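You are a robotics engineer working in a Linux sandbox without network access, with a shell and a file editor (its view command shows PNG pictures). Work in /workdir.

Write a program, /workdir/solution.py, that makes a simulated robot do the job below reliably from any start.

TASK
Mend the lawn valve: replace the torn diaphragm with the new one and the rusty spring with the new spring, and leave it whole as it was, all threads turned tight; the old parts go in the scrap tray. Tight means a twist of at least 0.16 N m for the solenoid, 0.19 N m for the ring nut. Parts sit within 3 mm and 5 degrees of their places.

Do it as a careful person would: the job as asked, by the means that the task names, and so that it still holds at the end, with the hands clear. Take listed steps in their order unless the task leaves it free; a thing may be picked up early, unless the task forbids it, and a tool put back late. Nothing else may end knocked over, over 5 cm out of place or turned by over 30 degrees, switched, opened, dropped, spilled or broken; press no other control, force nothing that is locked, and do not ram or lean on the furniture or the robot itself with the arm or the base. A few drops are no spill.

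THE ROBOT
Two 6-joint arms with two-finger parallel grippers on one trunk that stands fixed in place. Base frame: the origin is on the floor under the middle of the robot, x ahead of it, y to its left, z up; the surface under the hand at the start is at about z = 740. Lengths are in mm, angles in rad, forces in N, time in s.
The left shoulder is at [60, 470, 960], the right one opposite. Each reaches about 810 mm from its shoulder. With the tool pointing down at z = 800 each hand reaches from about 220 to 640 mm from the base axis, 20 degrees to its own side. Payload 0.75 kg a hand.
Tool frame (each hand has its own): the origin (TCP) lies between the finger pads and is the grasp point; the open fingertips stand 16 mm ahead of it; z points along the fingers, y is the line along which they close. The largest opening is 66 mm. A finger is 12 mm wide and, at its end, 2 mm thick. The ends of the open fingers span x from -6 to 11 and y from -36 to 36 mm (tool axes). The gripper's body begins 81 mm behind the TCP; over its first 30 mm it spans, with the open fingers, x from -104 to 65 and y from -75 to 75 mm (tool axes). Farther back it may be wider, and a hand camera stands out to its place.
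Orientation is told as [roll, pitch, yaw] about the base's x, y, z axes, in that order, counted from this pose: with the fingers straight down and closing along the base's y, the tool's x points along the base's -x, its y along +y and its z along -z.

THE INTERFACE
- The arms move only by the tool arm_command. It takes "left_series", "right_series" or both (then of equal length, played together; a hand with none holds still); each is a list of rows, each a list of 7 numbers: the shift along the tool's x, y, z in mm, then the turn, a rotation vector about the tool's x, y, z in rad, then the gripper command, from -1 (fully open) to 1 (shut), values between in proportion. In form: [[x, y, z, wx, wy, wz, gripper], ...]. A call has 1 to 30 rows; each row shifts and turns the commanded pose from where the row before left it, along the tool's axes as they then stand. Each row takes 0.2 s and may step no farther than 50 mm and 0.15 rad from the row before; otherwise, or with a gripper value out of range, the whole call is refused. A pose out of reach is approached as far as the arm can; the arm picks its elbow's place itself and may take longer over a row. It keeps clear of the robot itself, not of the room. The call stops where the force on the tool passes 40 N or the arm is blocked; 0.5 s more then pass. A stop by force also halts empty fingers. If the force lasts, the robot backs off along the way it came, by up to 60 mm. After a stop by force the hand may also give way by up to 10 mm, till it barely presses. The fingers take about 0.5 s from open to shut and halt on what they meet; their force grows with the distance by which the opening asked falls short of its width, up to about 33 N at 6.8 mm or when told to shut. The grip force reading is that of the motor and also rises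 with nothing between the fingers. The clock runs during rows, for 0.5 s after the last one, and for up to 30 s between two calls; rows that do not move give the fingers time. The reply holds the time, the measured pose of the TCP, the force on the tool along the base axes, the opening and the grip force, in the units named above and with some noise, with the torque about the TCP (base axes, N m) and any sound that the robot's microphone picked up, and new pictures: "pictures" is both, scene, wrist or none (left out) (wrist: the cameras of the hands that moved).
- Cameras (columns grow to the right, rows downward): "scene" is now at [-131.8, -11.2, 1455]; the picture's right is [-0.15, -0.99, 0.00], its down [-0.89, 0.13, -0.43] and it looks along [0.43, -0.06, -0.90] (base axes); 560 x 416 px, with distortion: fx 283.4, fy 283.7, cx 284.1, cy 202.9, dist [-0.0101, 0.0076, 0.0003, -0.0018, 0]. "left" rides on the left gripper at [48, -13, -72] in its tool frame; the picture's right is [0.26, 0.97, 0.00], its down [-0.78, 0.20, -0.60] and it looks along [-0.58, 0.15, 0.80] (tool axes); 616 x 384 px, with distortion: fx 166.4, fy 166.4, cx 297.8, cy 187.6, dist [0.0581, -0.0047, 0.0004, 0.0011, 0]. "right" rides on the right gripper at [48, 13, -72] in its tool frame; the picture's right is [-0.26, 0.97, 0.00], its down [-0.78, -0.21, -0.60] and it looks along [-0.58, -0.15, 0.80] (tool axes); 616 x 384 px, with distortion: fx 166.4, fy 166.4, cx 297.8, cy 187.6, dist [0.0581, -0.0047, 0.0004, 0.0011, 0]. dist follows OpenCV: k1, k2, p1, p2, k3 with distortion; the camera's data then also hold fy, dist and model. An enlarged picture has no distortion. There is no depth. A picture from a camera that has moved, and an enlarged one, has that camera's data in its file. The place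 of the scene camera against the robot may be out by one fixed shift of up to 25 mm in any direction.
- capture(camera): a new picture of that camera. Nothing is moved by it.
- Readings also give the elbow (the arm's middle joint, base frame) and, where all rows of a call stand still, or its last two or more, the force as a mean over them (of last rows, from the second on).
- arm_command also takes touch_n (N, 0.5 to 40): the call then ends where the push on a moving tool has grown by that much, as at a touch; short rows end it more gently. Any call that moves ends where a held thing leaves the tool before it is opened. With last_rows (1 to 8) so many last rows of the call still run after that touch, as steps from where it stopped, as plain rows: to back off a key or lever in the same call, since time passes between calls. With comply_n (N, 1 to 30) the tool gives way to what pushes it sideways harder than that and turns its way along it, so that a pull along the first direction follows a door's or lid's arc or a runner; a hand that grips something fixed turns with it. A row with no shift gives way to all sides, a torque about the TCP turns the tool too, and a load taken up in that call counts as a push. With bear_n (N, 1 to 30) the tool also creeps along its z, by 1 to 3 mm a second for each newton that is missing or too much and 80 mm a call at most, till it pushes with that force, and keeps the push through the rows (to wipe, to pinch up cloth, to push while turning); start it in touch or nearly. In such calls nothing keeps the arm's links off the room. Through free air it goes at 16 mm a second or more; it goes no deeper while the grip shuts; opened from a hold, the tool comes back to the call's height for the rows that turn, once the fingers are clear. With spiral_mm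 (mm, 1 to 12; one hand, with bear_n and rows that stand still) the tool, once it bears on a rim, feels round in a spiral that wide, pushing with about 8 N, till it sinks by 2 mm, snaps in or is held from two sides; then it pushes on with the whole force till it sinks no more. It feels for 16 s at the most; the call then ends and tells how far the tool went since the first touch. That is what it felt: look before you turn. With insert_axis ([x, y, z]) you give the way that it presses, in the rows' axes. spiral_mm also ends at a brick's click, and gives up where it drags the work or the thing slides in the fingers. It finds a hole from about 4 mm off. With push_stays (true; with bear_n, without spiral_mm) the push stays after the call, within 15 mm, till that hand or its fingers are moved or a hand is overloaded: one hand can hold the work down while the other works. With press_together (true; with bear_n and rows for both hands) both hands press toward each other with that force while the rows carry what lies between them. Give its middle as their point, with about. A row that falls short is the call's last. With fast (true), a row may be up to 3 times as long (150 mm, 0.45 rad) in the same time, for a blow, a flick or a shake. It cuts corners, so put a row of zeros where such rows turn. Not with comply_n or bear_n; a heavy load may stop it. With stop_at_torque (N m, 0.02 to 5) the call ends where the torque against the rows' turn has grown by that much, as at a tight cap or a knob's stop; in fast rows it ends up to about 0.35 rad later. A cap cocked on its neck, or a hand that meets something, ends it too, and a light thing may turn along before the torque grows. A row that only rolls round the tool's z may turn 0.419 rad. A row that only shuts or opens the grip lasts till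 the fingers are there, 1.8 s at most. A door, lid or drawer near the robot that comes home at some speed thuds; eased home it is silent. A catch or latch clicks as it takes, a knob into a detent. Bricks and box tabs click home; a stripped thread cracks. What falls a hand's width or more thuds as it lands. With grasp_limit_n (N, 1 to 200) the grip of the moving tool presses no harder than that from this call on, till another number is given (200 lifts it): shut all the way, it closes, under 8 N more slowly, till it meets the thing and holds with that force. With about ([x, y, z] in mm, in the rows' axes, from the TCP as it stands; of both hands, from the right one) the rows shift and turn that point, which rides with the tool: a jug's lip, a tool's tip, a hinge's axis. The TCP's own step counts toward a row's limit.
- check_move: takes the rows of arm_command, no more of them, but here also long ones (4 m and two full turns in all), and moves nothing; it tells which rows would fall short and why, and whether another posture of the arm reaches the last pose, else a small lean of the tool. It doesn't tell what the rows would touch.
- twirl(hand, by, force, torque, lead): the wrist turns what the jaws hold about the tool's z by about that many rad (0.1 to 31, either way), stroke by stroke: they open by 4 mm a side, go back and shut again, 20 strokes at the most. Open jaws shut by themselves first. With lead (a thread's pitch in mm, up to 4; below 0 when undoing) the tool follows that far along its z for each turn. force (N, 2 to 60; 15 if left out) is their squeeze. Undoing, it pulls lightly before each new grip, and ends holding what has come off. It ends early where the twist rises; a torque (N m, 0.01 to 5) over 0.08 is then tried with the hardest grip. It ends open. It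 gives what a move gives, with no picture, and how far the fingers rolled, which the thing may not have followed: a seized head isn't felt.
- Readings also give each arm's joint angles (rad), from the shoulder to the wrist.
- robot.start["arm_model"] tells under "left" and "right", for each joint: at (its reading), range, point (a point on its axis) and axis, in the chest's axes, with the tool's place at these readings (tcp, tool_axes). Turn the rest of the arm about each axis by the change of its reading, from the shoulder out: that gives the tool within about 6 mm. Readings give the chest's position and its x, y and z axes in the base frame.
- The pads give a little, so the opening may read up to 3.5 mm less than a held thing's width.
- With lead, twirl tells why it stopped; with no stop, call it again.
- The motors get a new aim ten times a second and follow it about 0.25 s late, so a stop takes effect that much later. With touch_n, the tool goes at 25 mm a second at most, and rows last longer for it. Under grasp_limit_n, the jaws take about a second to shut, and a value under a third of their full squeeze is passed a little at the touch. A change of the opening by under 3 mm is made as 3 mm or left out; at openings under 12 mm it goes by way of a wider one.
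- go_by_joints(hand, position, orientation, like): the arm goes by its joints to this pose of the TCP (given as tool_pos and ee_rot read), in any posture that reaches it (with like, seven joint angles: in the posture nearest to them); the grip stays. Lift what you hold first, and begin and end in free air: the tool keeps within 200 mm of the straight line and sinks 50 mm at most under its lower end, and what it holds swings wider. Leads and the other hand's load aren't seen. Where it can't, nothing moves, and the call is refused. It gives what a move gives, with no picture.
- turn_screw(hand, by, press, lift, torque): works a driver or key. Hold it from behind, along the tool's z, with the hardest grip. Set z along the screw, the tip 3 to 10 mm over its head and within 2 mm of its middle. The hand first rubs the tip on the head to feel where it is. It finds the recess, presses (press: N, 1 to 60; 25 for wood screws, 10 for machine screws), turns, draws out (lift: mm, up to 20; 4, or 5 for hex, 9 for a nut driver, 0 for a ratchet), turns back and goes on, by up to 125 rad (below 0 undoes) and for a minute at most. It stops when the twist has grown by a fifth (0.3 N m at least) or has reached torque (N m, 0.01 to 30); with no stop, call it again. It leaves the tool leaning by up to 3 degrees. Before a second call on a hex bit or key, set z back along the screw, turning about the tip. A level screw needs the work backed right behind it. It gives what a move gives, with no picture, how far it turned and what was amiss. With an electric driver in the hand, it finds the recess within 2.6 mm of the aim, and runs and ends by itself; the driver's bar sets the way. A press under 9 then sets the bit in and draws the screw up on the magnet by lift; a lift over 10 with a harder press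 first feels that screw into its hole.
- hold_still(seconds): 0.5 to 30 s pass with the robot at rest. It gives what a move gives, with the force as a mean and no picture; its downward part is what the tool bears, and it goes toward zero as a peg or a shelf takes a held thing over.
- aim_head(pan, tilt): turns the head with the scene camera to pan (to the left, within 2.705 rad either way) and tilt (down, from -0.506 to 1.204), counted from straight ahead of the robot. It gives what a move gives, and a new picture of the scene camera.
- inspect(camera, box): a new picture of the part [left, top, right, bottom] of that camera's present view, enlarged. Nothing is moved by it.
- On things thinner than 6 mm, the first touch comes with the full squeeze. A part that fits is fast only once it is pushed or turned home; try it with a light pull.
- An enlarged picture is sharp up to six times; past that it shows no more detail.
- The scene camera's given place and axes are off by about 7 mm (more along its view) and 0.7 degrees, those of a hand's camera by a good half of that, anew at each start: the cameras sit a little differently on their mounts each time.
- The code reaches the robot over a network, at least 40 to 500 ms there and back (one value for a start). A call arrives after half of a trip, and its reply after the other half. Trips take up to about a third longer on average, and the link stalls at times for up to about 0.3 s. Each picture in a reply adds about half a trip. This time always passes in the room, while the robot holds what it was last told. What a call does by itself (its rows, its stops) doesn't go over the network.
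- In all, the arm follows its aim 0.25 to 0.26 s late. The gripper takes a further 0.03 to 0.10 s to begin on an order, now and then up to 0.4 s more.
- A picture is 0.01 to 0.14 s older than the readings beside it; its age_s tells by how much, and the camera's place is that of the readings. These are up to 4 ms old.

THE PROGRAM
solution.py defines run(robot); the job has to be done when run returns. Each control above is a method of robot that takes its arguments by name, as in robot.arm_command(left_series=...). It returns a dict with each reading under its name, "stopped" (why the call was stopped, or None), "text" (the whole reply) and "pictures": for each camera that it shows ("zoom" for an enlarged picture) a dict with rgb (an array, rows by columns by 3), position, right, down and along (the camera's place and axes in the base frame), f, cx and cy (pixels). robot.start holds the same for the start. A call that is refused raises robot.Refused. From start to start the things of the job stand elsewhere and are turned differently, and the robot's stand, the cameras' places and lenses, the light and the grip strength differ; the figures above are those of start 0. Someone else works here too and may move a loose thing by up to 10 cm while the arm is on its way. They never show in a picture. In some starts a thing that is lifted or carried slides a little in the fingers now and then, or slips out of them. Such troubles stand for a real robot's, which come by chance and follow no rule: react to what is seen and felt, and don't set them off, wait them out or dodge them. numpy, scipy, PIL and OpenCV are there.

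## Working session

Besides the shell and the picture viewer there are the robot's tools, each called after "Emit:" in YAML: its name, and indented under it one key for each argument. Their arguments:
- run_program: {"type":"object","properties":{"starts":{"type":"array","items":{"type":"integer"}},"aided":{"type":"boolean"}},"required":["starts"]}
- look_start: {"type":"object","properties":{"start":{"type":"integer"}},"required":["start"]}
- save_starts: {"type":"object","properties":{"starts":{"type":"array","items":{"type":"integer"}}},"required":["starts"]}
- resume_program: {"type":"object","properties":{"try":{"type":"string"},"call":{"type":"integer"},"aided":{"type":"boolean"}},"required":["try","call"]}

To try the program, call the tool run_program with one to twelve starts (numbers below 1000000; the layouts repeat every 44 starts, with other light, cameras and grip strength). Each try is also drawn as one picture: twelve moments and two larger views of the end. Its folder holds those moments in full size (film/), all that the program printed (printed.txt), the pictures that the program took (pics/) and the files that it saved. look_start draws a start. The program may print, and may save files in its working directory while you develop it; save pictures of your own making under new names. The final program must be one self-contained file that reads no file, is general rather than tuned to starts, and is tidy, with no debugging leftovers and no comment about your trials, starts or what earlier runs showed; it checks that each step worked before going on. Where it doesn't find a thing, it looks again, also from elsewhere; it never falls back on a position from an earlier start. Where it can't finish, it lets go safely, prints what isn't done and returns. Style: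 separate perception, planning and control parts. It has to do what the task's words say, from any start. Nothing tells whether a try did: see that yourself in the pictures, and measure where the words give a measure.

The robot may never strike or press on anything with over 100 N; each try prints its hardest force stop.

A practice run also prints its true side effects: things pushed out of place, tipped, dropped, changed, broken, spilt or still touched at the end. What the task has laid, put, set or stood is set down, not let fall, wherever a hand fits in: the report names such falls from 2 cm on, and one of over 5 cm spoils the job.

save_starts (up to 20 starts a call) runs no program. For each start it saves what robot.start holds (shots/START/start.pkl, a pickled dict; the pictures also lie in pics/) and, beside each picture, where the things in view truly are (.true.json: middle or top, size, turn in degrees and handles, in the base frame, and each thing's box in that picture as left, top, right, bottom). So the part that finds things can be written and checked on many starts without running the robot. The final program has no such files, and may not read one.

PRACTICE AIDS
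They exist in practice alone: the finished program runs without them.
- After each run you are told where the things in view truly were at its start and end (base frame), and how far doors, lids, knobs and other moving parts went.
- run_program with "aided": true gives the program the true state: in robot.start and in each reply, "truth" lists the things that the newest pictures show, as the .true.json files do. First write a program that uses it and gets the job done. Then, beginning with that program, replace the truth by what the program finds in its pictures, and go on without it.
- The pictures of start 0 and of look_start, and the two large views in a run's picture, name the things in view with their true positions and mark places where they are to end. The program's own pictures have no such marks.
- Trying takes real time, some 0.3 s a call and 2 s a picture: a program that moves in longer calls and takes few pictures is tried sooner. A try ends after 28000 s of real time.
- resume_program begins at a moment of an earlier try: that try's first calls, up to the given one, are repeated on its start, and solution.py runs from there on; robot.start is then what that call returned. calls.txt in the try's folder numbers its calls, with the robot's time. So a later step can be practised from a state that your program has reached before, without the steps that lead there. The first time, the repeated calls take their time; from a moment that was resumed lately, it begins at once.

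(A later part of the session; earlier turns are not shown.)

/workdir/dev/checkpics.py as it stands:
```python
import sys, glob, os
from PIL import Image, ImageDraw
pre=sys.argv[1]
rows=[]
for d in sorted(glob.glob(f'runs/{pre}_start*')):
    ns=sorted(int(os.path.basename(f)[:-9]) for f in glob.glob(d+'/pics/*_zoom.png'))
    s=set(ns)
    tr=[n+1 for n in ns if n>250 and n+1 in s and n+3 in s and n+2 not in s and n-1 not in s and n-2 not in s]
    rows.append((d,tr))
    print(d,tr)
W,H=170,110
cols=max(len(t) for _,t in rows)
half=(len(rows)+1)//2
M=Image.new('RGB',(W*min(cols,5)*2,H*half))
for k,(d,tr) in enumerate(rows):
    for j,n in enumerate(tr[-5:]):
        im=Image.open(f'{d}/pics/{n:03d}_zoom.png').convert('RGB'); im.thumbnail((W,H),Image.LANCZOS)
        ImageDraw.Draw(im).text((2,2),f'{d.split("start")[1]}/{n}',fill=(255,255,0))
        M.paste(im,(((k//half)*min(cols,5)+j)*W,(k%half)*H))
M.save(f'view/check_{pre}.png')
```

View /workdir/view/check_074.png

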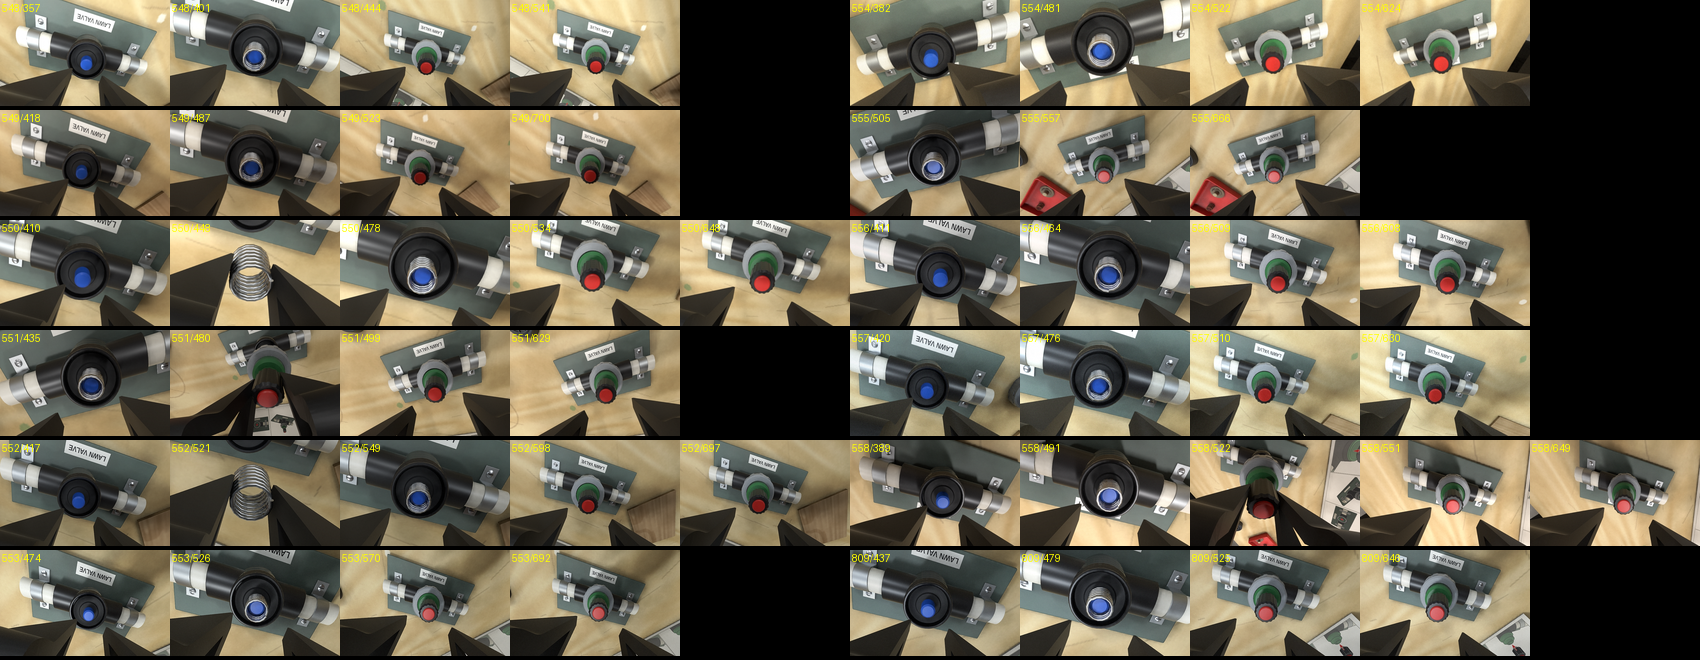

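Emit:
run_program:
  starts: [559,560,561,562,563,564,565,566,567,568,569,570]

```text
start 559: the program ran to its end; ended at 616 s after 562 calls; force stops 0; side effects: none; picture: runs/075_start559/film.png
truly, at the start (base frame, mm): lawn valve body middle [414.0, 37.0, 775.0], turned -123.0 degrees; new diaphragm middle [231.0, 259.0, 750.0], turned 96.0 degrees; new spring middle [262.0, 381.0, 751.0], turned 118.0 degrees; valve bonnet middle [414.0, 37.0, 823.0], turned -123.0 degrees; solenoid middle [414.0, 37.0, 856.0], turned -123.0 degrees; ring nut middle [414.0, 37.0, 810.0], turned -123.0 degrees; scrap top [430.0, -242.0, 744.0], turned -92.0 degrees; diffuser middle [260.0, -100.0, 752.0], turned -79.0 degrees; valve spares board middle [389.0, 317.0, 744.0], turned -107.0 degrees; scrap tray middle [430.0, -242.0, 754.0], turned -92.0 degrees; leaflet middle [687.0, 71.0, 873.0], turned -90.0 degrees
truly, at the end (base frame, mm): lawn valve body middle [414.0, 37.0, 775.0], turned -123.0 degrees; new diaphragm middle [415.0, 37.0, 809.0], turned -111.0 degrees; new spring middle [414.0, 37.0, 815.0], turned 87.0 degrees; valve bonnet middle [414.0, 37.0, 823.0], turned -115.0 degrees; solenoid middle [414.0, 37.0, 856.0], turned -115.0 degrees; ring nut middle [414.0, 37.0, 810.0], turned -15.0 degrees; torn diaphragm middle [419.0, -208.0, 754.0], turned 162.0 degrees; rusty spring middle [421.0, -274.0, 755.0], turned 173.0 degrees; scrap top [432.0, -241.0, 744.0], turned -92.0 degrees; diffuser middle [460.0, -420.0, 752.0], turned -4.0 degrees; valve spares board middle [389.0, 317.0, 744.0], turned -107.0 degrees; carbon mini cartridge middle [580.0, -460.0, 783.0], turned 10.0 degrees; scrap tray middle [432.0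, -241.0, 754.0], turned -92.0 degrees; diffuser middle [260.0, -100.0, 752.0], turned -79.0 degrees
The valve is mended and the old parts are in the scrap tray.

start 560: the program ran to its end; ended at 642 s after 577 calls; force stops 0; side effects: none; picture: runs/075_start560/film.png
truly, at the start (base frame, mm): lawn valve body middle [386.0, 67.0, 775.0], turned -40.0 degrees; new diaphragm middle [279.0, 413.0, 756.0], turned -126.0 degrees; new spring middle [388.0, 297.0, 751.0], turned -140.0 degrees; valve bonnet middle [386.0, 67.0, 823.0], turned -40.0 degrees; solenoid middle [386.0, 67.0, 856.0], turned -40.0 degrees; ring nut middle [386.0, 67.0, 810.0], turned -40.0 degrees; scrap top [369.0, -185.0, 744.0], turned -52.0 degrees; diffuser middle [210.0, -50.0, 752.0], turned -79.0 degrees; scrap tray middle [369.0, -185.0, 754.0], turned -52.0 degrees; leaflet middle [653.0, 83.0, 873.0], turned -91.0 degrees; valve spares board middle [346.0, 442.0, 744.0], turned -52.0 degrees; diffuser middle [410.0, -370.0, 752.0], turned -4.0 degrees
truly, at the end (base frame, mm): lawn valve body middle [386.0, 67.0, 775.0], turned -40.0 degrees; new diaphragm middle [386.0, 67.0, 809.0], turned -47.0 degrees; valve bonnet middle [386.0, 67.0, 823.0], turned -35.0 degrees; solenoid middle [386.0, 67.0, 856.0], turned -36.0 degrees; ring nut middle [386.0, 67.0, 810.0], turned 83.0 degrees; torn diaphragm middle [344.0, -165.0, 754.0], turned -1.0 degrees; rusty spring middle [383.0, -215.0, 755.0], turned -1.0 degrees; scrap top [373.0, -183.0, 744.0], turned -52.0 degrees; valve spares board middle [346.0, 442.0, 744.0], turned -52.0 degrees; diffuser middle [410.0, -370.0, 752.0], turned -4.0 degrees; carbon mini cartridge middle [530.0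, -410.0, 783.0], turned 10.0 degrees; scrap tray middle [373.0, -183.0, 754.0], turned -52.0 degrees
The valve is mended and the old parts are in the scrap tray.

start 561: the program ran to its end; ended at 826 s after 524 calls; force stops 0; side effects: none; picture: runs/075_start561/film.png
truly, at the start (base frame, mm): lawn valve body middle [303.0, 41.0, 775.0], turned -96.0 degrees; new diaphragm middle [251.0, 325.0, 750.0], turned 137.0 degrees; new spring middle [300.0, 212.0, 751.0], turned -22.0 degrees; valve bonnet middle [303.0, 41.0, 823.0], turned -96.0 degrees; solenoid middle [303.0, 41.0, 856.0], turned -96.0 degrees; ring nut middle [303.0, 41.0, 810.0], turned -96.0 degrees; scrap top [425.0, -317.0, 744.0], turned -110.0 degrees; diffuser middle [260.0, -150.0, 752.0], turned -79.0 degrees; valve spares board middle [401.0, 371.0, 744.0], turned -82.0 degrees; scrap tray middle [425.0, -317.0, 754.0], turned -110.0 degrees; leaflet middle [681.0, -4.0, 873.0], turned -99.0 degrees; diffuser middle [460.0, -470.0, 752.0], turned -4.0 degrees
truly, at the end (base frame, mm): lawn valve body middle [303.0, 41.0, 775.0], turned -96.0 degrees; new diaphragm middle [302.0, 41.0, 809.0], turned -157.0 degrees; new spring middle [302.0, 41.0, 815.0], turned 25.0 degrees; valve bonnet middle [303.0, 41.0, 823.0], turned -102.0 degrees; solenoid middle [303.0, 41.0, 856.0], turned -102.0 degrees; ring nut middle [303.0, 41.0, 810.0], turned 2.0 degrees; torn diaphragm middle [434.0, -287.0, 754.0], turned -163.0 degrees; rusty spring middle [407.0, -345.0, 755.0], turned -92.0 degrees; scrap top [428.0, -316.0, 744.0], turned -109.0 degrees; diffuser middle [460.0, -470.0, 752.0], turned -4.0 degrees; valve spares board middle [401.0, 371.0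, 744.0], turned -82.0 degrees; scrap tray middle [428.0, -316.0, 754.0], turned -109.0 degrees; carbon mini cartridge middle [580.0, -510.0, 783.0], turned 10.0 degrees; diffuser middle [260.0, -150.0, 752.0], turned -79.0 degrees
The valve is mended and the old parts are in the scrap tray.

start 562: the program ran to its end; ended at 651 s after 535 calls; force stops 0; side effects: none; picture: runs/075_start562/film.png
truly, at the start (base frame, mm): lawn valve body middle [457.0, 96.0, 775.0], turned -74.0 degrees; new diaphragm middle [266.0, 253.0, 750.0], turned -19.0 degrees; new spring middle [366.0, 424.0, 760.0], turned 120.0 degrees; valve bonnet middle [457.0, 96.0, 823.0], turned -74.0 degrees; solenoid middle [457.0, 96.0, 856.0], turned -74.0 degrees; ring nut middle [457.0, 96.0, 810.0], turned -74.0 degrees; scrap top [410.0, -215.0, 744.0], turned -63.0 degrees; diffuser middle [260.0, -100.0, 752.0], turned -79.0 degrees; scrap tray middle [410.0, -215.0, 754.0], turned -63.0 degrees; valve spares board middle [361.0, 407.0, 744.0], turned -62.0 degrees; leaflet middle [707.0, 20.0, 873.0], turned -85.0 degrees; diffuser middle [460.0, -420.0, 752.0], turned -4.0 degrees
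truly, at the end (base frame, mm): lawn valve body middle [457.0, 96.0, 775.0], turned -74.0 degrees; new spring middle [456.0, 97.0, 815.0], turned 154.0 degrees; valve bonnet middle [456.0, 96.0, 823.0], turned -71.0 degrees; solenoid middle [456.0, 96.0, 856.0], turned -71.0 degrees; ring nut middle [457.0, 96.0, 810.0], turned 42.0 degrees; torn diaphragm middle [383.0, -185.0, 754.0], turned -165.0 degrees; rusty spring middle [410.0, -243.0, 755.0], turned -174.0 degrees; scrap top [410.0, -214.0, 744.0], turned -63.0 degrees; valve spares board middle [361.0, 407.0, 744.0], turned -62.0 degrees; diffuser middle [460.0, -420.0, 752.0], turned -4.0 degrees; carbon mini cartridge middle [580.0, -460.0, 783.0], turned 10.0 degrees; scrap tray middle [410.0, -214.0, 754.0], turned -63.0 degrees
The valve is mended and the old parts are in the scrap tray.

start 563: the program ran to its end; ended at 637 s after 586 calls; force stops 0; side effects: none; picture: runs/075_start563/film.png
truly, at the start (base frame, mm): lawn valve body middle [447.0, -93.0, 775.0], turned -134.0 degrees; new diaphragm middle [265.0, 273.0, 758.0], turned 83.0 degrees; new spring middle [322.0, 279.0, 760.0], turned -157.0 degrees; valve bonnet middle [447.0, -93.0, 823.0], turned -134.0 degrees; solenoid middle [447.0, -93.0, 856.0], turned -134.0 degrees; ring nut middle [447.0, -93.0, 810.0], turned -134.0 degrees; scrap top [423.0, -314.0, 744.0], turned -99.0 degrees; diffuser middle [260.0, -200.0, 752.0], turned -79.0 degrees; scrap tray middle [423.0, -314.0, 754.0], turned -99.0 degrees; valve spares board middle [320.0, 275.0, 744.0], turned -77.0 degrees; leaflet middle [704.0, -31.0, 873.0], turned -94.0 degrees; diffuser middle [460.0, -520.0, 752.0], turned -4.0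 degrees
truly, at the end (base frame, mm): lawn valve body middle [446.0, -93.0, 775.0], turned -134.0 degrees; new diaphragm middle [447.0, -93.0, 809.0], turned -22.0 degrees; new spring middle [447.0, -92.0, 815.0], turned 70.0 degrees; valve bonnet middle [447.0, -93.0, 823.0], turned -133.0 degrees; solenoid middle [447.0, -93.0, 856.0], turned -133.0 degrees; ring nut middle [446.0, -93.0, 810.0], turned -38.0 degrees; torn diaphragm middle [412.0, -280.0, 754.0], turned -64.0 degrees; rusty spring middle [412.0, -340.0, 755.0], turned -72.0 degrees; scrap top [424.0, -312.0, 744.0], turned -99.0 degrees; diffuser middle [460.0, -520.0, 752.0], turned -4.0 degrees; scrap tray middle [424.0, -312.0, 754.0], turned -99.0 degrees; valve spares board middle [320.0, 275.0, 744.0], turned -77.0 degrees; carbon mini cartridge middle [580.0, -560.0, 783.0], turned 10.0 degrees; diffuser middle [260.0, -200.0, 752.0], turned -79.0 degrees
The valve is mended and the old parts are in the scrap tray.

start 564: the program ran to its end; ended at 776 s after 612 calls; force stops 0; side effects: none; picture: runs/075_start564/film.png
truly, at the start (base frame, mm): lawn valve body middle [481.0, 78.0, 775.0], turned -45.0 degrees; new diaphragm middle [545.0, 256.0, 750.0], turned -104.0 degrees; new spring middle [327.0, 289.0, 751.0], turned -73.0 degrees; valve bonnet middle [481.0, 78.0, 823.0], turned -45.0 degrees; solenoid middle [481.0, 78.0, 856.0], turned -45.0 degrees; ring nut middle [481.0, 78.0, 810.0], turned -45.0 degrees; scrap top [403.0, -339.0, 744.0], turned -86.0 degrees; diffuser middle [310.0, -150.0, 752.0], turned -79.0 degrees; valve spares board middle [435.0, 318.0, 744.0], turned -87.0 degrees; scrap tray middle [403.0, -339.0, 754.0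], turned -86.0 degrees
truly, at the end (base frame, mm): lawn valve body middle [481.0, 78.0, 775.0], turned -45.0 degrees; new diaphragm middle [481.0, 78.0, 809.0], turned -17.0 degrees; valve bonnet middle [481.0, 78.0, 823.0], turned -49.0 degrees; solenoid middle [481.0, 78.0, 856.0], turned -49.0 degrees; ring nut middle [481.0, 78.0, 810.0], turned 46.0 degrees; torn diaphragm middle [384.0, -305.0, 753.0], turned -176.0 degrees; rusty spring middle [393.0, -367.0, 755.0], turned 161.0 degrees; scrap top [402.0, -334.0, 744.0], turned -86.0 degrees; scrap tray middle [402.0, -334.0, 754.0], turned -86.0 degrees; diffuser middle [510.0, -470.0, 752.0], turned -4.0 degrees; valve spares board middle [435.0, 318.0, 744.0], turned -87.0 degrees; diffuser middle [310.0, -150.0, 752.0], turned -79.0 degrees; carbon mini cartridge middle [630.0, -510.0, 783.0], turned 10.0 degrees
The valve is mended and the old parts are in the scrap tray.

start 565: the program ran to its end; ended at 984 s after 647 calls; force stops 0; side effects: none; picture: runs/075_start565/film.png
truly, at the start (base frame, mm): lawn valve body middle [447.0, 24.0, 775.0], turned -76.0 degrees; new diaphragm middle [301.0, 373.0, 758.0], turned -37.0 degrees; new spring middle [512.0, 476.0, 751.0], turned 164.0 degrees; valve bonnet middle [447.0, 24.0, 823.0], turned -76.0 degrees; solenoid middle [447.0, 24.0, 856.0], turned -76.0 degrees; ring nut middle [447.0, 24.0, 810.0], turned -76.0 degrees; scrap top [417.0, -231.0, 744.0], turned -101.0 degrees; diffuser middle [310.0, -50.0, 752.0], turned -79.0 degrees; scrap tray middle [417.0, -231.0, 754.0], turned -101.0 degrees; valve spares board middle [337.0, 374.0, 744.0], turned -108.0 degrees
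truly, at the end (base frame, mm): lawn valve body middle [432.0, 41.0, 775.0], turned -76.0 degrees; new diaphragm middle [432.0, 42.0, 809.0], turned 8.0 degrees; valve bonnet middle [432.0, 42.0, 823.0], turned -70.0 degrees; solenoid middle [432.0, 42.0, 856.0], turned -70.0 degrees; ring nut middle [432.0, 41.0, 810.0], turned 44.0 degrees; torn diaphragm middle [412.0, -197.0, 754.0], turned -159.0 degrees; rusty spring middle [406.0, -259.0, 755.0], turned -168.0 degrees; scrap top [419.0, -230.0, 744.0], turned -102.0 degrees; valve spares board middle [337.0, 374.0, 744.0], turned -108.0 degrees; diffuser middle [510.0, -370.0, 752.0], turned -4.0 degrees; scrap tray middle [419.0, -230.0, 754.0], turned -102.0 degrees; carbon mini cartridge middle [630.0, -410.0, 783.0], turned 10.0 degrees
The valve is mended and the old parts are in the scrap tray.

start 566: the program ran to its end; ended at 599 s after 555 calls; force stops 0; side effects: none; picture: runs/075_start566/film.png
truly, at the start (base frame, mm): lawn valve body middle [436.0, 87.0, 775.0], turned -54.0 degrees; new diaphragm middle [394.0, 292.0, 758.0], turned -95.0 degrees; new spring middle [517.0, 332.0, 751.0], turned 85.0 degrees; valve bonnet middle [436.0, 87.0, 823.0], turned -54.0 degrees; solenoid middle [436.0, 87.0, 856.0], turned -54.0 degrees; ring nut middle [436.0, 87.0, 810.0], turned -54.0 degrees; scrap top [381.0, -310.0, 744.0], turned -55.0 degrees; diffuser middle [260.0, -150.0, 752.0], turned -79.0 degrees; valve spares board middle [380.0, 352.0, 744.0], turned -85.0 degrees; scrap tray middle [381.0, -310.0, 754.0], turned -55.0 degrees; leaflet middle [689.0, 1.0, 873.0], turned -98.0 degrees
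truly, at the end (base frame, mm): lawn valve body middle [436.0, 87.0, 775.0], turned -54.0 degrees; new diaphragm middle [437.0, 87.0, 809.0], turned -29.0 degrees; valve bonnet middle [437.0, 87.0, 823.0], turned -55.0 degrees; solenoid middle [437.0, 87.0, 856.0], turned -55.0 degrees; ring nut middle [436.0, 87.0, 810.0], turned 105.0 degrees; torn diaphragm middle [391.0, -337.0, 754.0], turned 171.0 degrees; rusty spring middle [356.0, -285.0, 755.0], turned 177.0 degrees; scrap top [382.0, -309.0, 744.0], turned -55.0 degrees; diffuser middle [460.0, -470.0, 752.0], turned -4.0 degrees; valve spares board middle [380.0, 352.0, 744.0], turned -85.0 degrees; scrap tray middle [382.0, -309.0, 754.0], turned -55.0 degrees; carbon mini cartridge middle [580.0, -510.0, 783.0], turned 10.0 degrees; diffuser middle [260.0, -150.0, 752.0], turned -79.0 degrees
The valve is mended and the old parts are in the scrap tray.

start 567: the program ran to its end; ended at 559 s after 522 calls; force stops 0; side effects: none; picture: runs/075_start567/film.png
truly, at the start (base frame, mm): lawn valve body middle [286.0, 91.0, 775.0], turned -131.0 degrees; new diaphragm middle [432.0, 434.0, 754.0], turned 29.0 degrees; new spring middle [354.0, 347.0, 760.0], turned -9.0 degrees; valve bonnet middle [286.0, 91.0, 823.0], turned -131.0 degrees; solenoid middle [286.0, 91.0, 856.0], turned -131.0 degrees; ring nut middle [286.0, 91.0, 810.0], turned -131.0 degrees; scrap top [328.0, -267.0, 744.0], turned -116.0 degrees; diffuser middle [210.0, -100.0, 752.0], turned -79.0 degrees; scrap tray middle [328.0, -267.0, 754.0], turned -116.0 degrees; valve spares board middle [336.0, 425.0, 744.0], turned -118.0 degrees; leaflet middle [637.0, 42.0, 873.0], turned -110.0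 degrees; diffuser middle [410.0, -420.0, 752.0], turned -4.0 degrees; orange lead middle [722.0, 412.0, 752.0]; orange plug middle [704.0, 513.0, 755.0], turned -139.0 degrees
truly, at the end (base frame, mm): lawn valve body middle [286.0, 91.0, 775.0], turned -132.0 degrees; valve bonnet middle [286.0, 91.0, 823.0], turned -125.0 degrees; solenoid middle [286.0, 91.0, 856.0], turned -125.0 degrees; ring nut middle [286.0, 91.0, 810.0], turned -12.0 degrees; torn diaphragm middle [338.0, -236.0, 753.0], turned -165.0 degrees; rusty spring middle [308.0, -288.0, 755.0], turned -169.0 degrees; scrap top [327.0, -263.0, 744.0], turned -116.0 degrees; diffuser middle [410.0, -420.0, 752.0], turned -4.0 degrees; valve spares board middle [335.0, 425.0, 744.0], turned -118.0 degrees; carbon mini cartridge middle [530.0, -460.0, 783.0], turned 10.0 degrees; scrap tray middle [327.0, -263.0, 754.0], turned -116.0 degrees; diffuser middle [210.0, -100.0, 752.0], turned -79.0 degrees
The valve is mended and the old parts are in the scrap tray.

start 568: the program ran to its end; ended at 655 s after 546 calls; force stops 0; side effects: none; picture: runs/075_start568/film.png
truly, at the start (base frame, mm): lawn valve body middle [349.0, 203.0, 775.0], turned -88.0 degrees; new diaphragm middle [317.0, 504.0, 758.0], turned -14.0 degrees; new spring middle [446.0, 468.0, 751.0], turned 6.0 degrees; valve bonnet middle [349.0, 203.0, 823.0], turned -88.0 degrees; solenoid middle [349.0, 203.0, 856.0], turned -88.0 degrees; ring nut middle [349.0, 203.0, 810.0], turned -88.0 degrees; scrap top [316.0, -183.0, 744.0], turned -68.0 degrees; diffuser middle [260.0, 0.0, 752.0], turned -79.0 degrees; scrap tray middle [316.0, -183.0, 754.0], turned -68.0 degrees; valve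 spares board middle [289.0, 477.0, 744.0], turned -72.0 degrees
truly, at the end (base frame, mm): lawn valve body middle [349.0, 204.0, 775.0], turned -88.0 degrees; valve bonnet middle [349.0, 204.0, 823.0], turned -87.0 degrees; solenoid middle [349.0, 204.0, 856.0], turned -87.0 degrees; ring nut middle [349.0, 204.0, 810.0], turned 3.0 degrees; torn diaphragm middle [291.0, -157.0, 754.0], turned -149.0 degrees; rusty spring middle [315.0, -217.0, 755.0], turned -156.0 degrees; scrap top [317.0, -182.0, 744.0], turned -68.0 degrees; valve spares board middle [289.0, 477.0, 744.0], turned -72.0 degrees; diffuser middle [460.0, -320.0, 752.0], turned -4.0 degrees; carbon mini cartridge middle [580.0, -360.0, 783.0], turned 10.0 degrees; scrap tray middle [317.0, -182.0, 754.0], turned -68.0 degrees
The valve is mended and the old parts are in the scrap tray.

start 569: the program ran to its end; ended at 815 s after 570 calls; force stops 0; side effects: none; picture: runs/075_start569/film.png
truly, at the start (base frame, mm): lawn valve body middle [445.0, 47.0, 775.0], turned -109.0 degrees; new diaphragm middle [366.0, 384.0, 758.0], turned -80.0 degrees; new spring middle [317.0, 293.0, 760.0], turned 30.0 degrees; valve bonnet middle [445.0, 47.0, 823.0], turned -109.0 degrees; solenoid middle [445.0, 47.0, 856.0], turned -109.0 degrees; ring nut middle [445.0, 47.0, 810.0], turned -109.0 degrees; scrap top [271.0, -255.0, 744.0], turned -99.0 degrees; diffuser middle [260.0, -100.0, 752.0], turned -79.0 degrees; scrap tray middle [271.0, -255.0, 754.0], turned -99.0 degrees; valve spares board middle [333.0, 376.0, 744.0], turned -100.0 degrees; diffuser middle [460.0, -420.0, 752.0], turned -4.0 degrees; leaflet middle [706.0, 31.0, 873.0], turned -78.0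 degrees
truly, at the end (base frame, mm): lawn valve body middle [445.0, 47.0, 775.0], turned -109.0 degrees; new spring middle [445.0, 47.0, 815.0], turned 45.0 degrees; valve bonnet middle [445.0, 47.0, 823.0], turned -116.0 degrees; solenoid middle [445.0, 47.0, 856.0], turned -116.0 degrees; ring nut middle [445.0, 47.0, 810.0], turned -9.0 degrees; torn diaphragm middle [262.0, -220.0, 754.0], turned -157.0 degrees; rusty spring middle [255.0, -283.0, 755.0], turned -141.0 degrees; scrap top [272.0, -255.0, 744.0], turned -99.0 degrees; valve spares board middle [333.0, 376.0, 744.0], turned -100.0 degrees; diffuser middle [460.0, -420.0, 752.0], turned -4.0 degrees; scrap tray middle [272.0, -255.0, 754.0], turned -99.0 degrees; carbon mini cartridge middle [580.0, -460.0, 783.0], turned 10.0 degrees; diffuser middle [260.0, -100.0, 752.0], turned -79.0 degrees
The valve is mended and the old parts are in the scrap tray.

start 570: the program ran to its end; ended at 691 s after 565 calls; force stops 0; side effects: none; picture: runs/075_start570/film.png
truly, at the start (base frame, mm): lawn valve body middle [311.0, 101.0, 775.0], turned -134.0 degrees; new diaphragm middle [253.0, 375.0, 758.0], turned 10.0 degrees; new spring middle [317.0, 242.0, 760.0], turned 13.0 degrees; valve bonnet middle [311.0, 101.0, 823.0], turned -134.0 degrees; solenoid middle [311.0, 101.0, 856.0], turned -134.0 degrees; ring nut middle [311.0, 101.0, 810.0], turned -134.0 degrees; scrap top [378.0, -275.0, 744.0], turned -112.0 degrees; diffuser middle [210.0, -150.0, 752.0], turned -79.0 degrees; valve spares board middle [309.0, 323.0, 744.0], turned -91.0 degrees; scrap tray middle [378.0, -275.0, 754.0], turned -112.0 degrees; leaflet middle [672.0, 5.0, 873.0],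 turned -73.0 degrees
truly, at the end (base frame, mm): lawn valve body middle [312.0, 101.0, 775.0], turned -134.0 degrees; new diaphragm middle [312.0, 101.0, 809.0], turned 44.0 degrees; new spring middle [312.0, 100.0, 815.0], turned 13.0 degrees; valve bonnet middle [311.0, 101.0, 823.0], turned -136.0 degrees; solenoid middle [311.0, 101.0, 856.0], turned -136.0 degrees; ring nut middle [312.0, 101.0, 810.0], turned -9.0 degrees; torn diaphragm middle [379.0, -239.0, 753.0], turned -28.0 degrees; rusty spring middle [355.0, -300.0, 755.0], turned -116.0 degrees; scrap top [377.0, -272.0, 744.0], turned -112.0 degrees; diffuser middle [410.0, -470.0, 752.0], turned -4.0 degrees; valve spares board middle [309.0, 323.0, 744.0], turned -91.0 degrees; carbon mini cartridge middle [530.0, -510.0, 783.0], turned 10.0 degrees; scrap tray middle [377.0, -272.0, 754.0], turned -112.0 degrees; diffuser middle [210.0, -150.0, 752.0], turned -79.0 degrees
The valve is mended and the old parts are in the scrap tray.
```

```bash
cd /workdir
md5sum solution.py; cat src/*.py | md5sum; python3 dev/checkpics.py 075 >/dev/null; grep -nE "open\(|pickle|truth|aided|DBG|import " solution.py; grep -niE "trial|earlier run|start [0-9]|todo|debug" solution.py
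```

```text
57411ac7146a1b5fd15e82469dbcfe1d  solution.py
57411ac7146a1b5fd15e82469dbcfe1d  -
2:import copy
3:from collections import Counter, namedtuple
4:from contextlib import suppress
5:from functools import partial
7:import cv2
8:import numpy as np
9:from scipy.spatial.transform import Rotation
```

View /workdir/view/check_075.png

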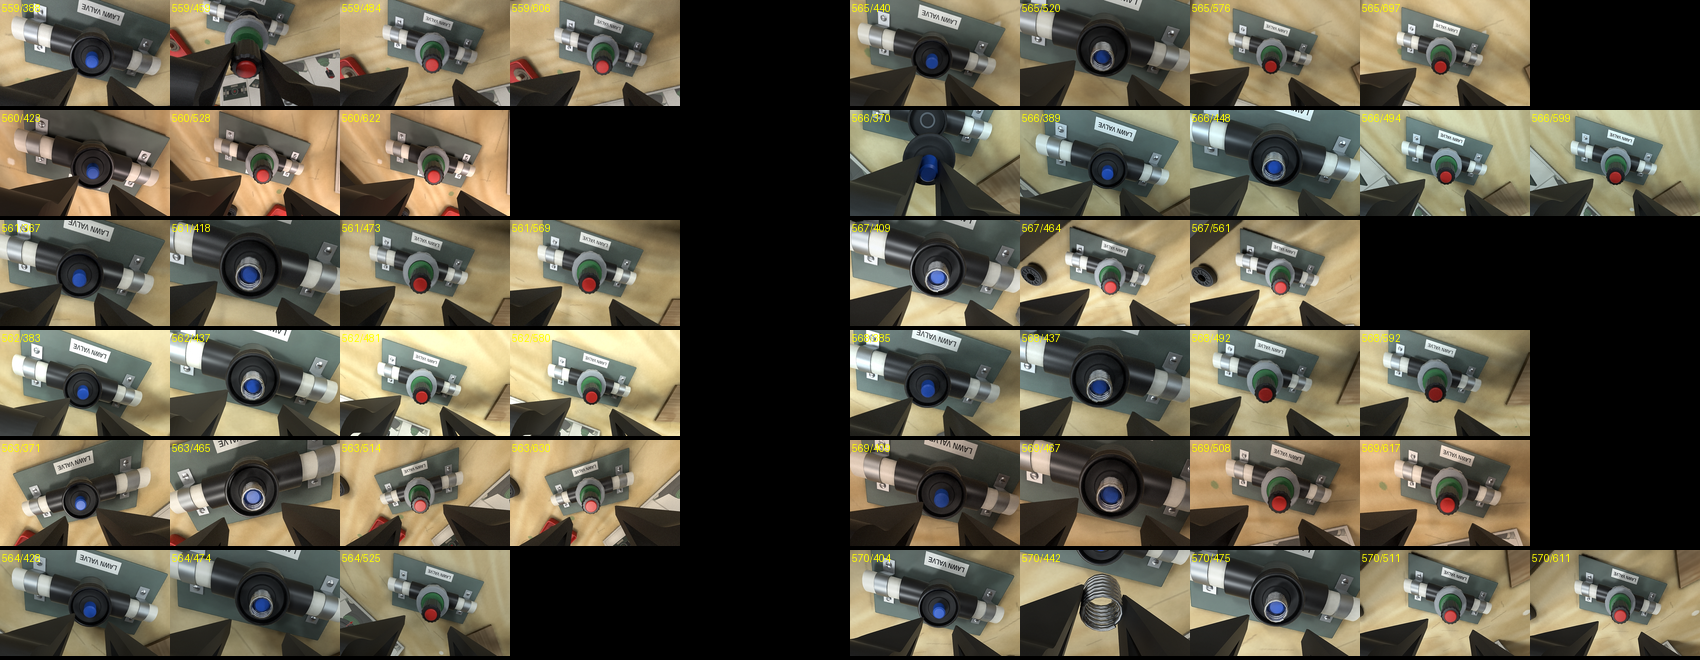

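```bash
cd /workdir && md5sum solution.py && cat src/*.py | md5sum && ls runs/ | tail -20 && ls runs/075_start560/pics | tr '\n' ' ' | head -c 6000; echo; tail -40 runs/075_start560/printed.txt
```

```text
57411ac7146a1b5fd15e82469dbcfe1d  solution.py
57411ac7146a1b5fd15e82469dbcfe1d  -
074_start552
074_start553
074_start554
074_start555
074_start556
074_start557
074_start558
074_start809
075_start559
075_start560
075_start561
075_start562
075_start563
075_start564
075_start565
075_start566
075_start567
075_start568
075_start569
075_start570
000_left.json 000_left.png 000_right.json 000_right.png 000_scene.json 000_scene.png 003_scene.json 003_scene.png 004_zoom.json 004_zoom.png 008_zoom.json 008_zoom.png 009_zoom.json 009_zoom.png 012_left.json 012_left.png 014_left.json 014_left.png 017_left.json 017_left.png 023_zoom.json 023_zoom.png 024_zoom.json 024_zoom.png 027_right.json 027_right.png 029_right.json 029_right.png 032_right.json 032_right.png 035_scene.json 035_scene.png 036_zoom.json 036_zoom.png 037_zoom.json 037_zoom.png 038_zoom.json 038_zoom.png 039_scene.json 039_scene.png 040_zoom.json 040_zoom.png 041_zoom.json 041_zoom.png 042_zoom.json 042_zoom.png 043_zoom.json 043_zoom.png 044_scene.json 044_scene.png 045_zoom.json 045_zoom.png 046_zoom.json 046_zoom.png 047_zoom.json 047_zoom.png 048_zoom.json 048_zoom.png 049_zoom.json 049_zoom.png 050_zoom.json 050_zoom.png 051_zoom.json 051_zoom.png 052_zoom.json 052_zoom.png 053_zoom.json 053_zoom.png 054_zoom.json 054_zoom.png 055_zoom.json 055_zoom.png 056_zoom.json 056_zoom.png 061_left.json 061_left.png 062_zoom.json 062_zoom.png 066_zoom.json 066_zoom.png 069_zoom.json 069_zoom.png 071_zoom.json 071_zoom.png 078_zoom.json 078_zoom.png 080_zoom.json 080_zoom.png 091_zoom.json 091_zoom.png 103_zoom.json 103_zoom.png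 113_zoom.json 113_zoom.png 129_zoom.json 129_zoom.png 131_zoom.json 131_zoom.png 139_zoom.json 139_zoom.png 144_zoom.json 144_zoom.png 160_zoom.json 160_zoom.png 163_zoom.json 163_zoom.png 173_zoom.json 173_zoom.png 177_zoom.json 177_zoom.png 198_zoom.json 198_zoom.png 200_zoom.json 200_zoom.png 218_zoom.json 218_zoom.png 221_right.json 221_right.png 225_zoom.json 225_zoom.png 245_right.json 245_right.png 246_zoom.json 246_zoom.png 250_zoom.json 250_zoom.png 252_zoom.json 252_zoom.png 265_zoom.json 265_zoom.png 270_zoom.json 270_zoom.png 289_zoom.json 289_zoom.png 291_zoom.json 291_zoom.png 300_zoom.json 300_zoom.png 303_right.json 303_right.png 307_zoom.json 307_zoom.png 324_right.json 324_right.png 325_zoom.json 325_zoom.png 333_zoom.json 333_zoom.png 335_zoom.json 335_zoom.png 340_left.json 340_left.png 341_zoom.json 341_zoom.png 348_zoom.json 348_zoom.png 350_zoom.json 350_zoom.png 360_zoom.json 360_zoom.png 364_zoom.json 364_zoom.png 380_zoom.json 380_zoom.png 382_zoom.json 382_zoom.png 400_zoom.json 400_zoom.png 402_zoom.json 402_zoom.png 403_zoom.json 403_zoom.png 405_zoom.json 405_zoom.png 422_zoom.json 422_zoom.png 423_zoom.json 423_zoom.png 425_zoom.json 425_zoom.png 433_zoom.json 433_zoom.png 435_zoom.json 435_zoom.png 439_zoom.json 439_zoom.png 441_zoom.json 441_zoom.png 449_zoom.json 449_zoom.png 451_zoom.json 451_zoom.png 452_zoom.json 452_zoom.png 455_zoom.json 455_zoom.png 483_zoom.json 483_zoom.png 484_zoom.json 484_zoom.png 487_zoom.json 487_zoom.png 494_zoom.json 494_zoom.png 496_zoom.json 496_zoom.png 505_zoom.json 505_zoom.png 507_zoom.json 507_zoom.png 508_zoom.json 508_zoom.png 510_zoom.json 510_zoom.png 527_zoom.json 527_zoom.png 528_zoom.json 528_zoom.png 530_zoom.json 530_zoom.png 533_zoom.json 533_zoom.png 535_zoom.json 535_zoom.png 549_zoom.json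 549_zoom.png 563_zoom.json 563_zoom.png 578_zoom.json 578_zoom.png 602_zoom.json 602_zoom.png 604_zoom.json 604_zoom.png 621_zoom.json 621_zoom.png 622_zoom.json 622_zoom.png 624_zoom.json 624_zoom.png 
The valve is mended and the old parts are in the scrap tray.
```

```bash
cd /workdir && cat mont.py | head -30; P=runs/075_start560/pics; python3 mont.py view/m560.png 4 0.45 $P/455_zoom.png $P/483_zoom.png $P/484_zoom.png $P/487_zoom.png $P/494_zoom.png $P/496_zoom.png $P/505_zoom.png $P/507_zoom.png $P/508_zoom.png $P/510_zoom.png $P/527_zoom.png $P/528_zoom.png $P/530_zoom.png $P/533_zoom.png $P/535_zoom.png $P/549_zoom.png; ls runs/075_start560 runs/075_start560/film; ls runs | sed 's/_start.*//' | sort | uniq -c | tail -45
```

```text
import sys
from PIL import Image
def mont(files,out,cols=2,scale=1.0):
    ims=[Image.open(f).convert('RGB') if isinstance(f,str) else Image.fromarray(f) for f in files]
    ims=[i.resize((int(i.width*scale),int(i.height*scale)),Image.LANCZOS) for i in ims]
    w=max(i.width for i in ims);h=max(i.height for i in ims)
    rows=(len(ims)+cols-1)//cols
    M=Image.new('RGB',(w*cols,h*rows))
    for k,i in enumerate(ims): M.paste(i,((k%cols)*w,(k//cols)*h))
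    M.save(out)
if __name__=='__main__':
    mont(sys.argv[4:],sys.argv[1],int(sys.argv[2]),float(sys.argv[3]))
runs/075_start560:
calls.txt
film
film.png
pics
printed.txt
solution.py

runs/075_start560/film:
00_0s.png
01_34s.png
02_43s.png
03_79s.png
04_120s.png
05_155s.png
06_215s.png
07_266s.png
08_368s.png
09_508s.png
10_563s.png
11_642s.png
      1 031
      1 032
      8 033
      1 034
      1 035
      1 036
      1 037
      1 038
     12 039
      1 040
      1 041
      1 042
     12 043
     12 044
     12 045
      8 046
      1 047
      1 048
     12 049
     12 050
     12 051
     12 052
      1 053
      1 054
      1 055
      1 056
      1 057
      1 058
      1 059
     12 060
     12 061
      1 062
      1 063
      1 064
      1 065
      1 066
     12 067
      8 068
     12 069
     12 070
     12 071
      4 072
      6 073
     12 074
     12 075
```

View /workdir/view/m560.png

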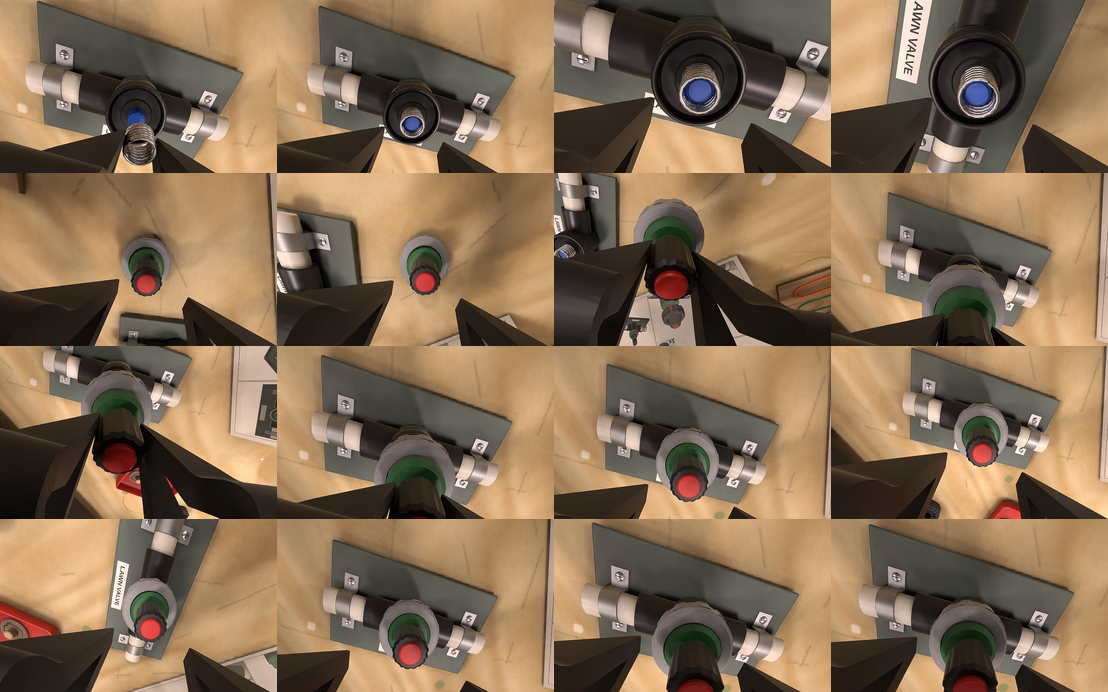

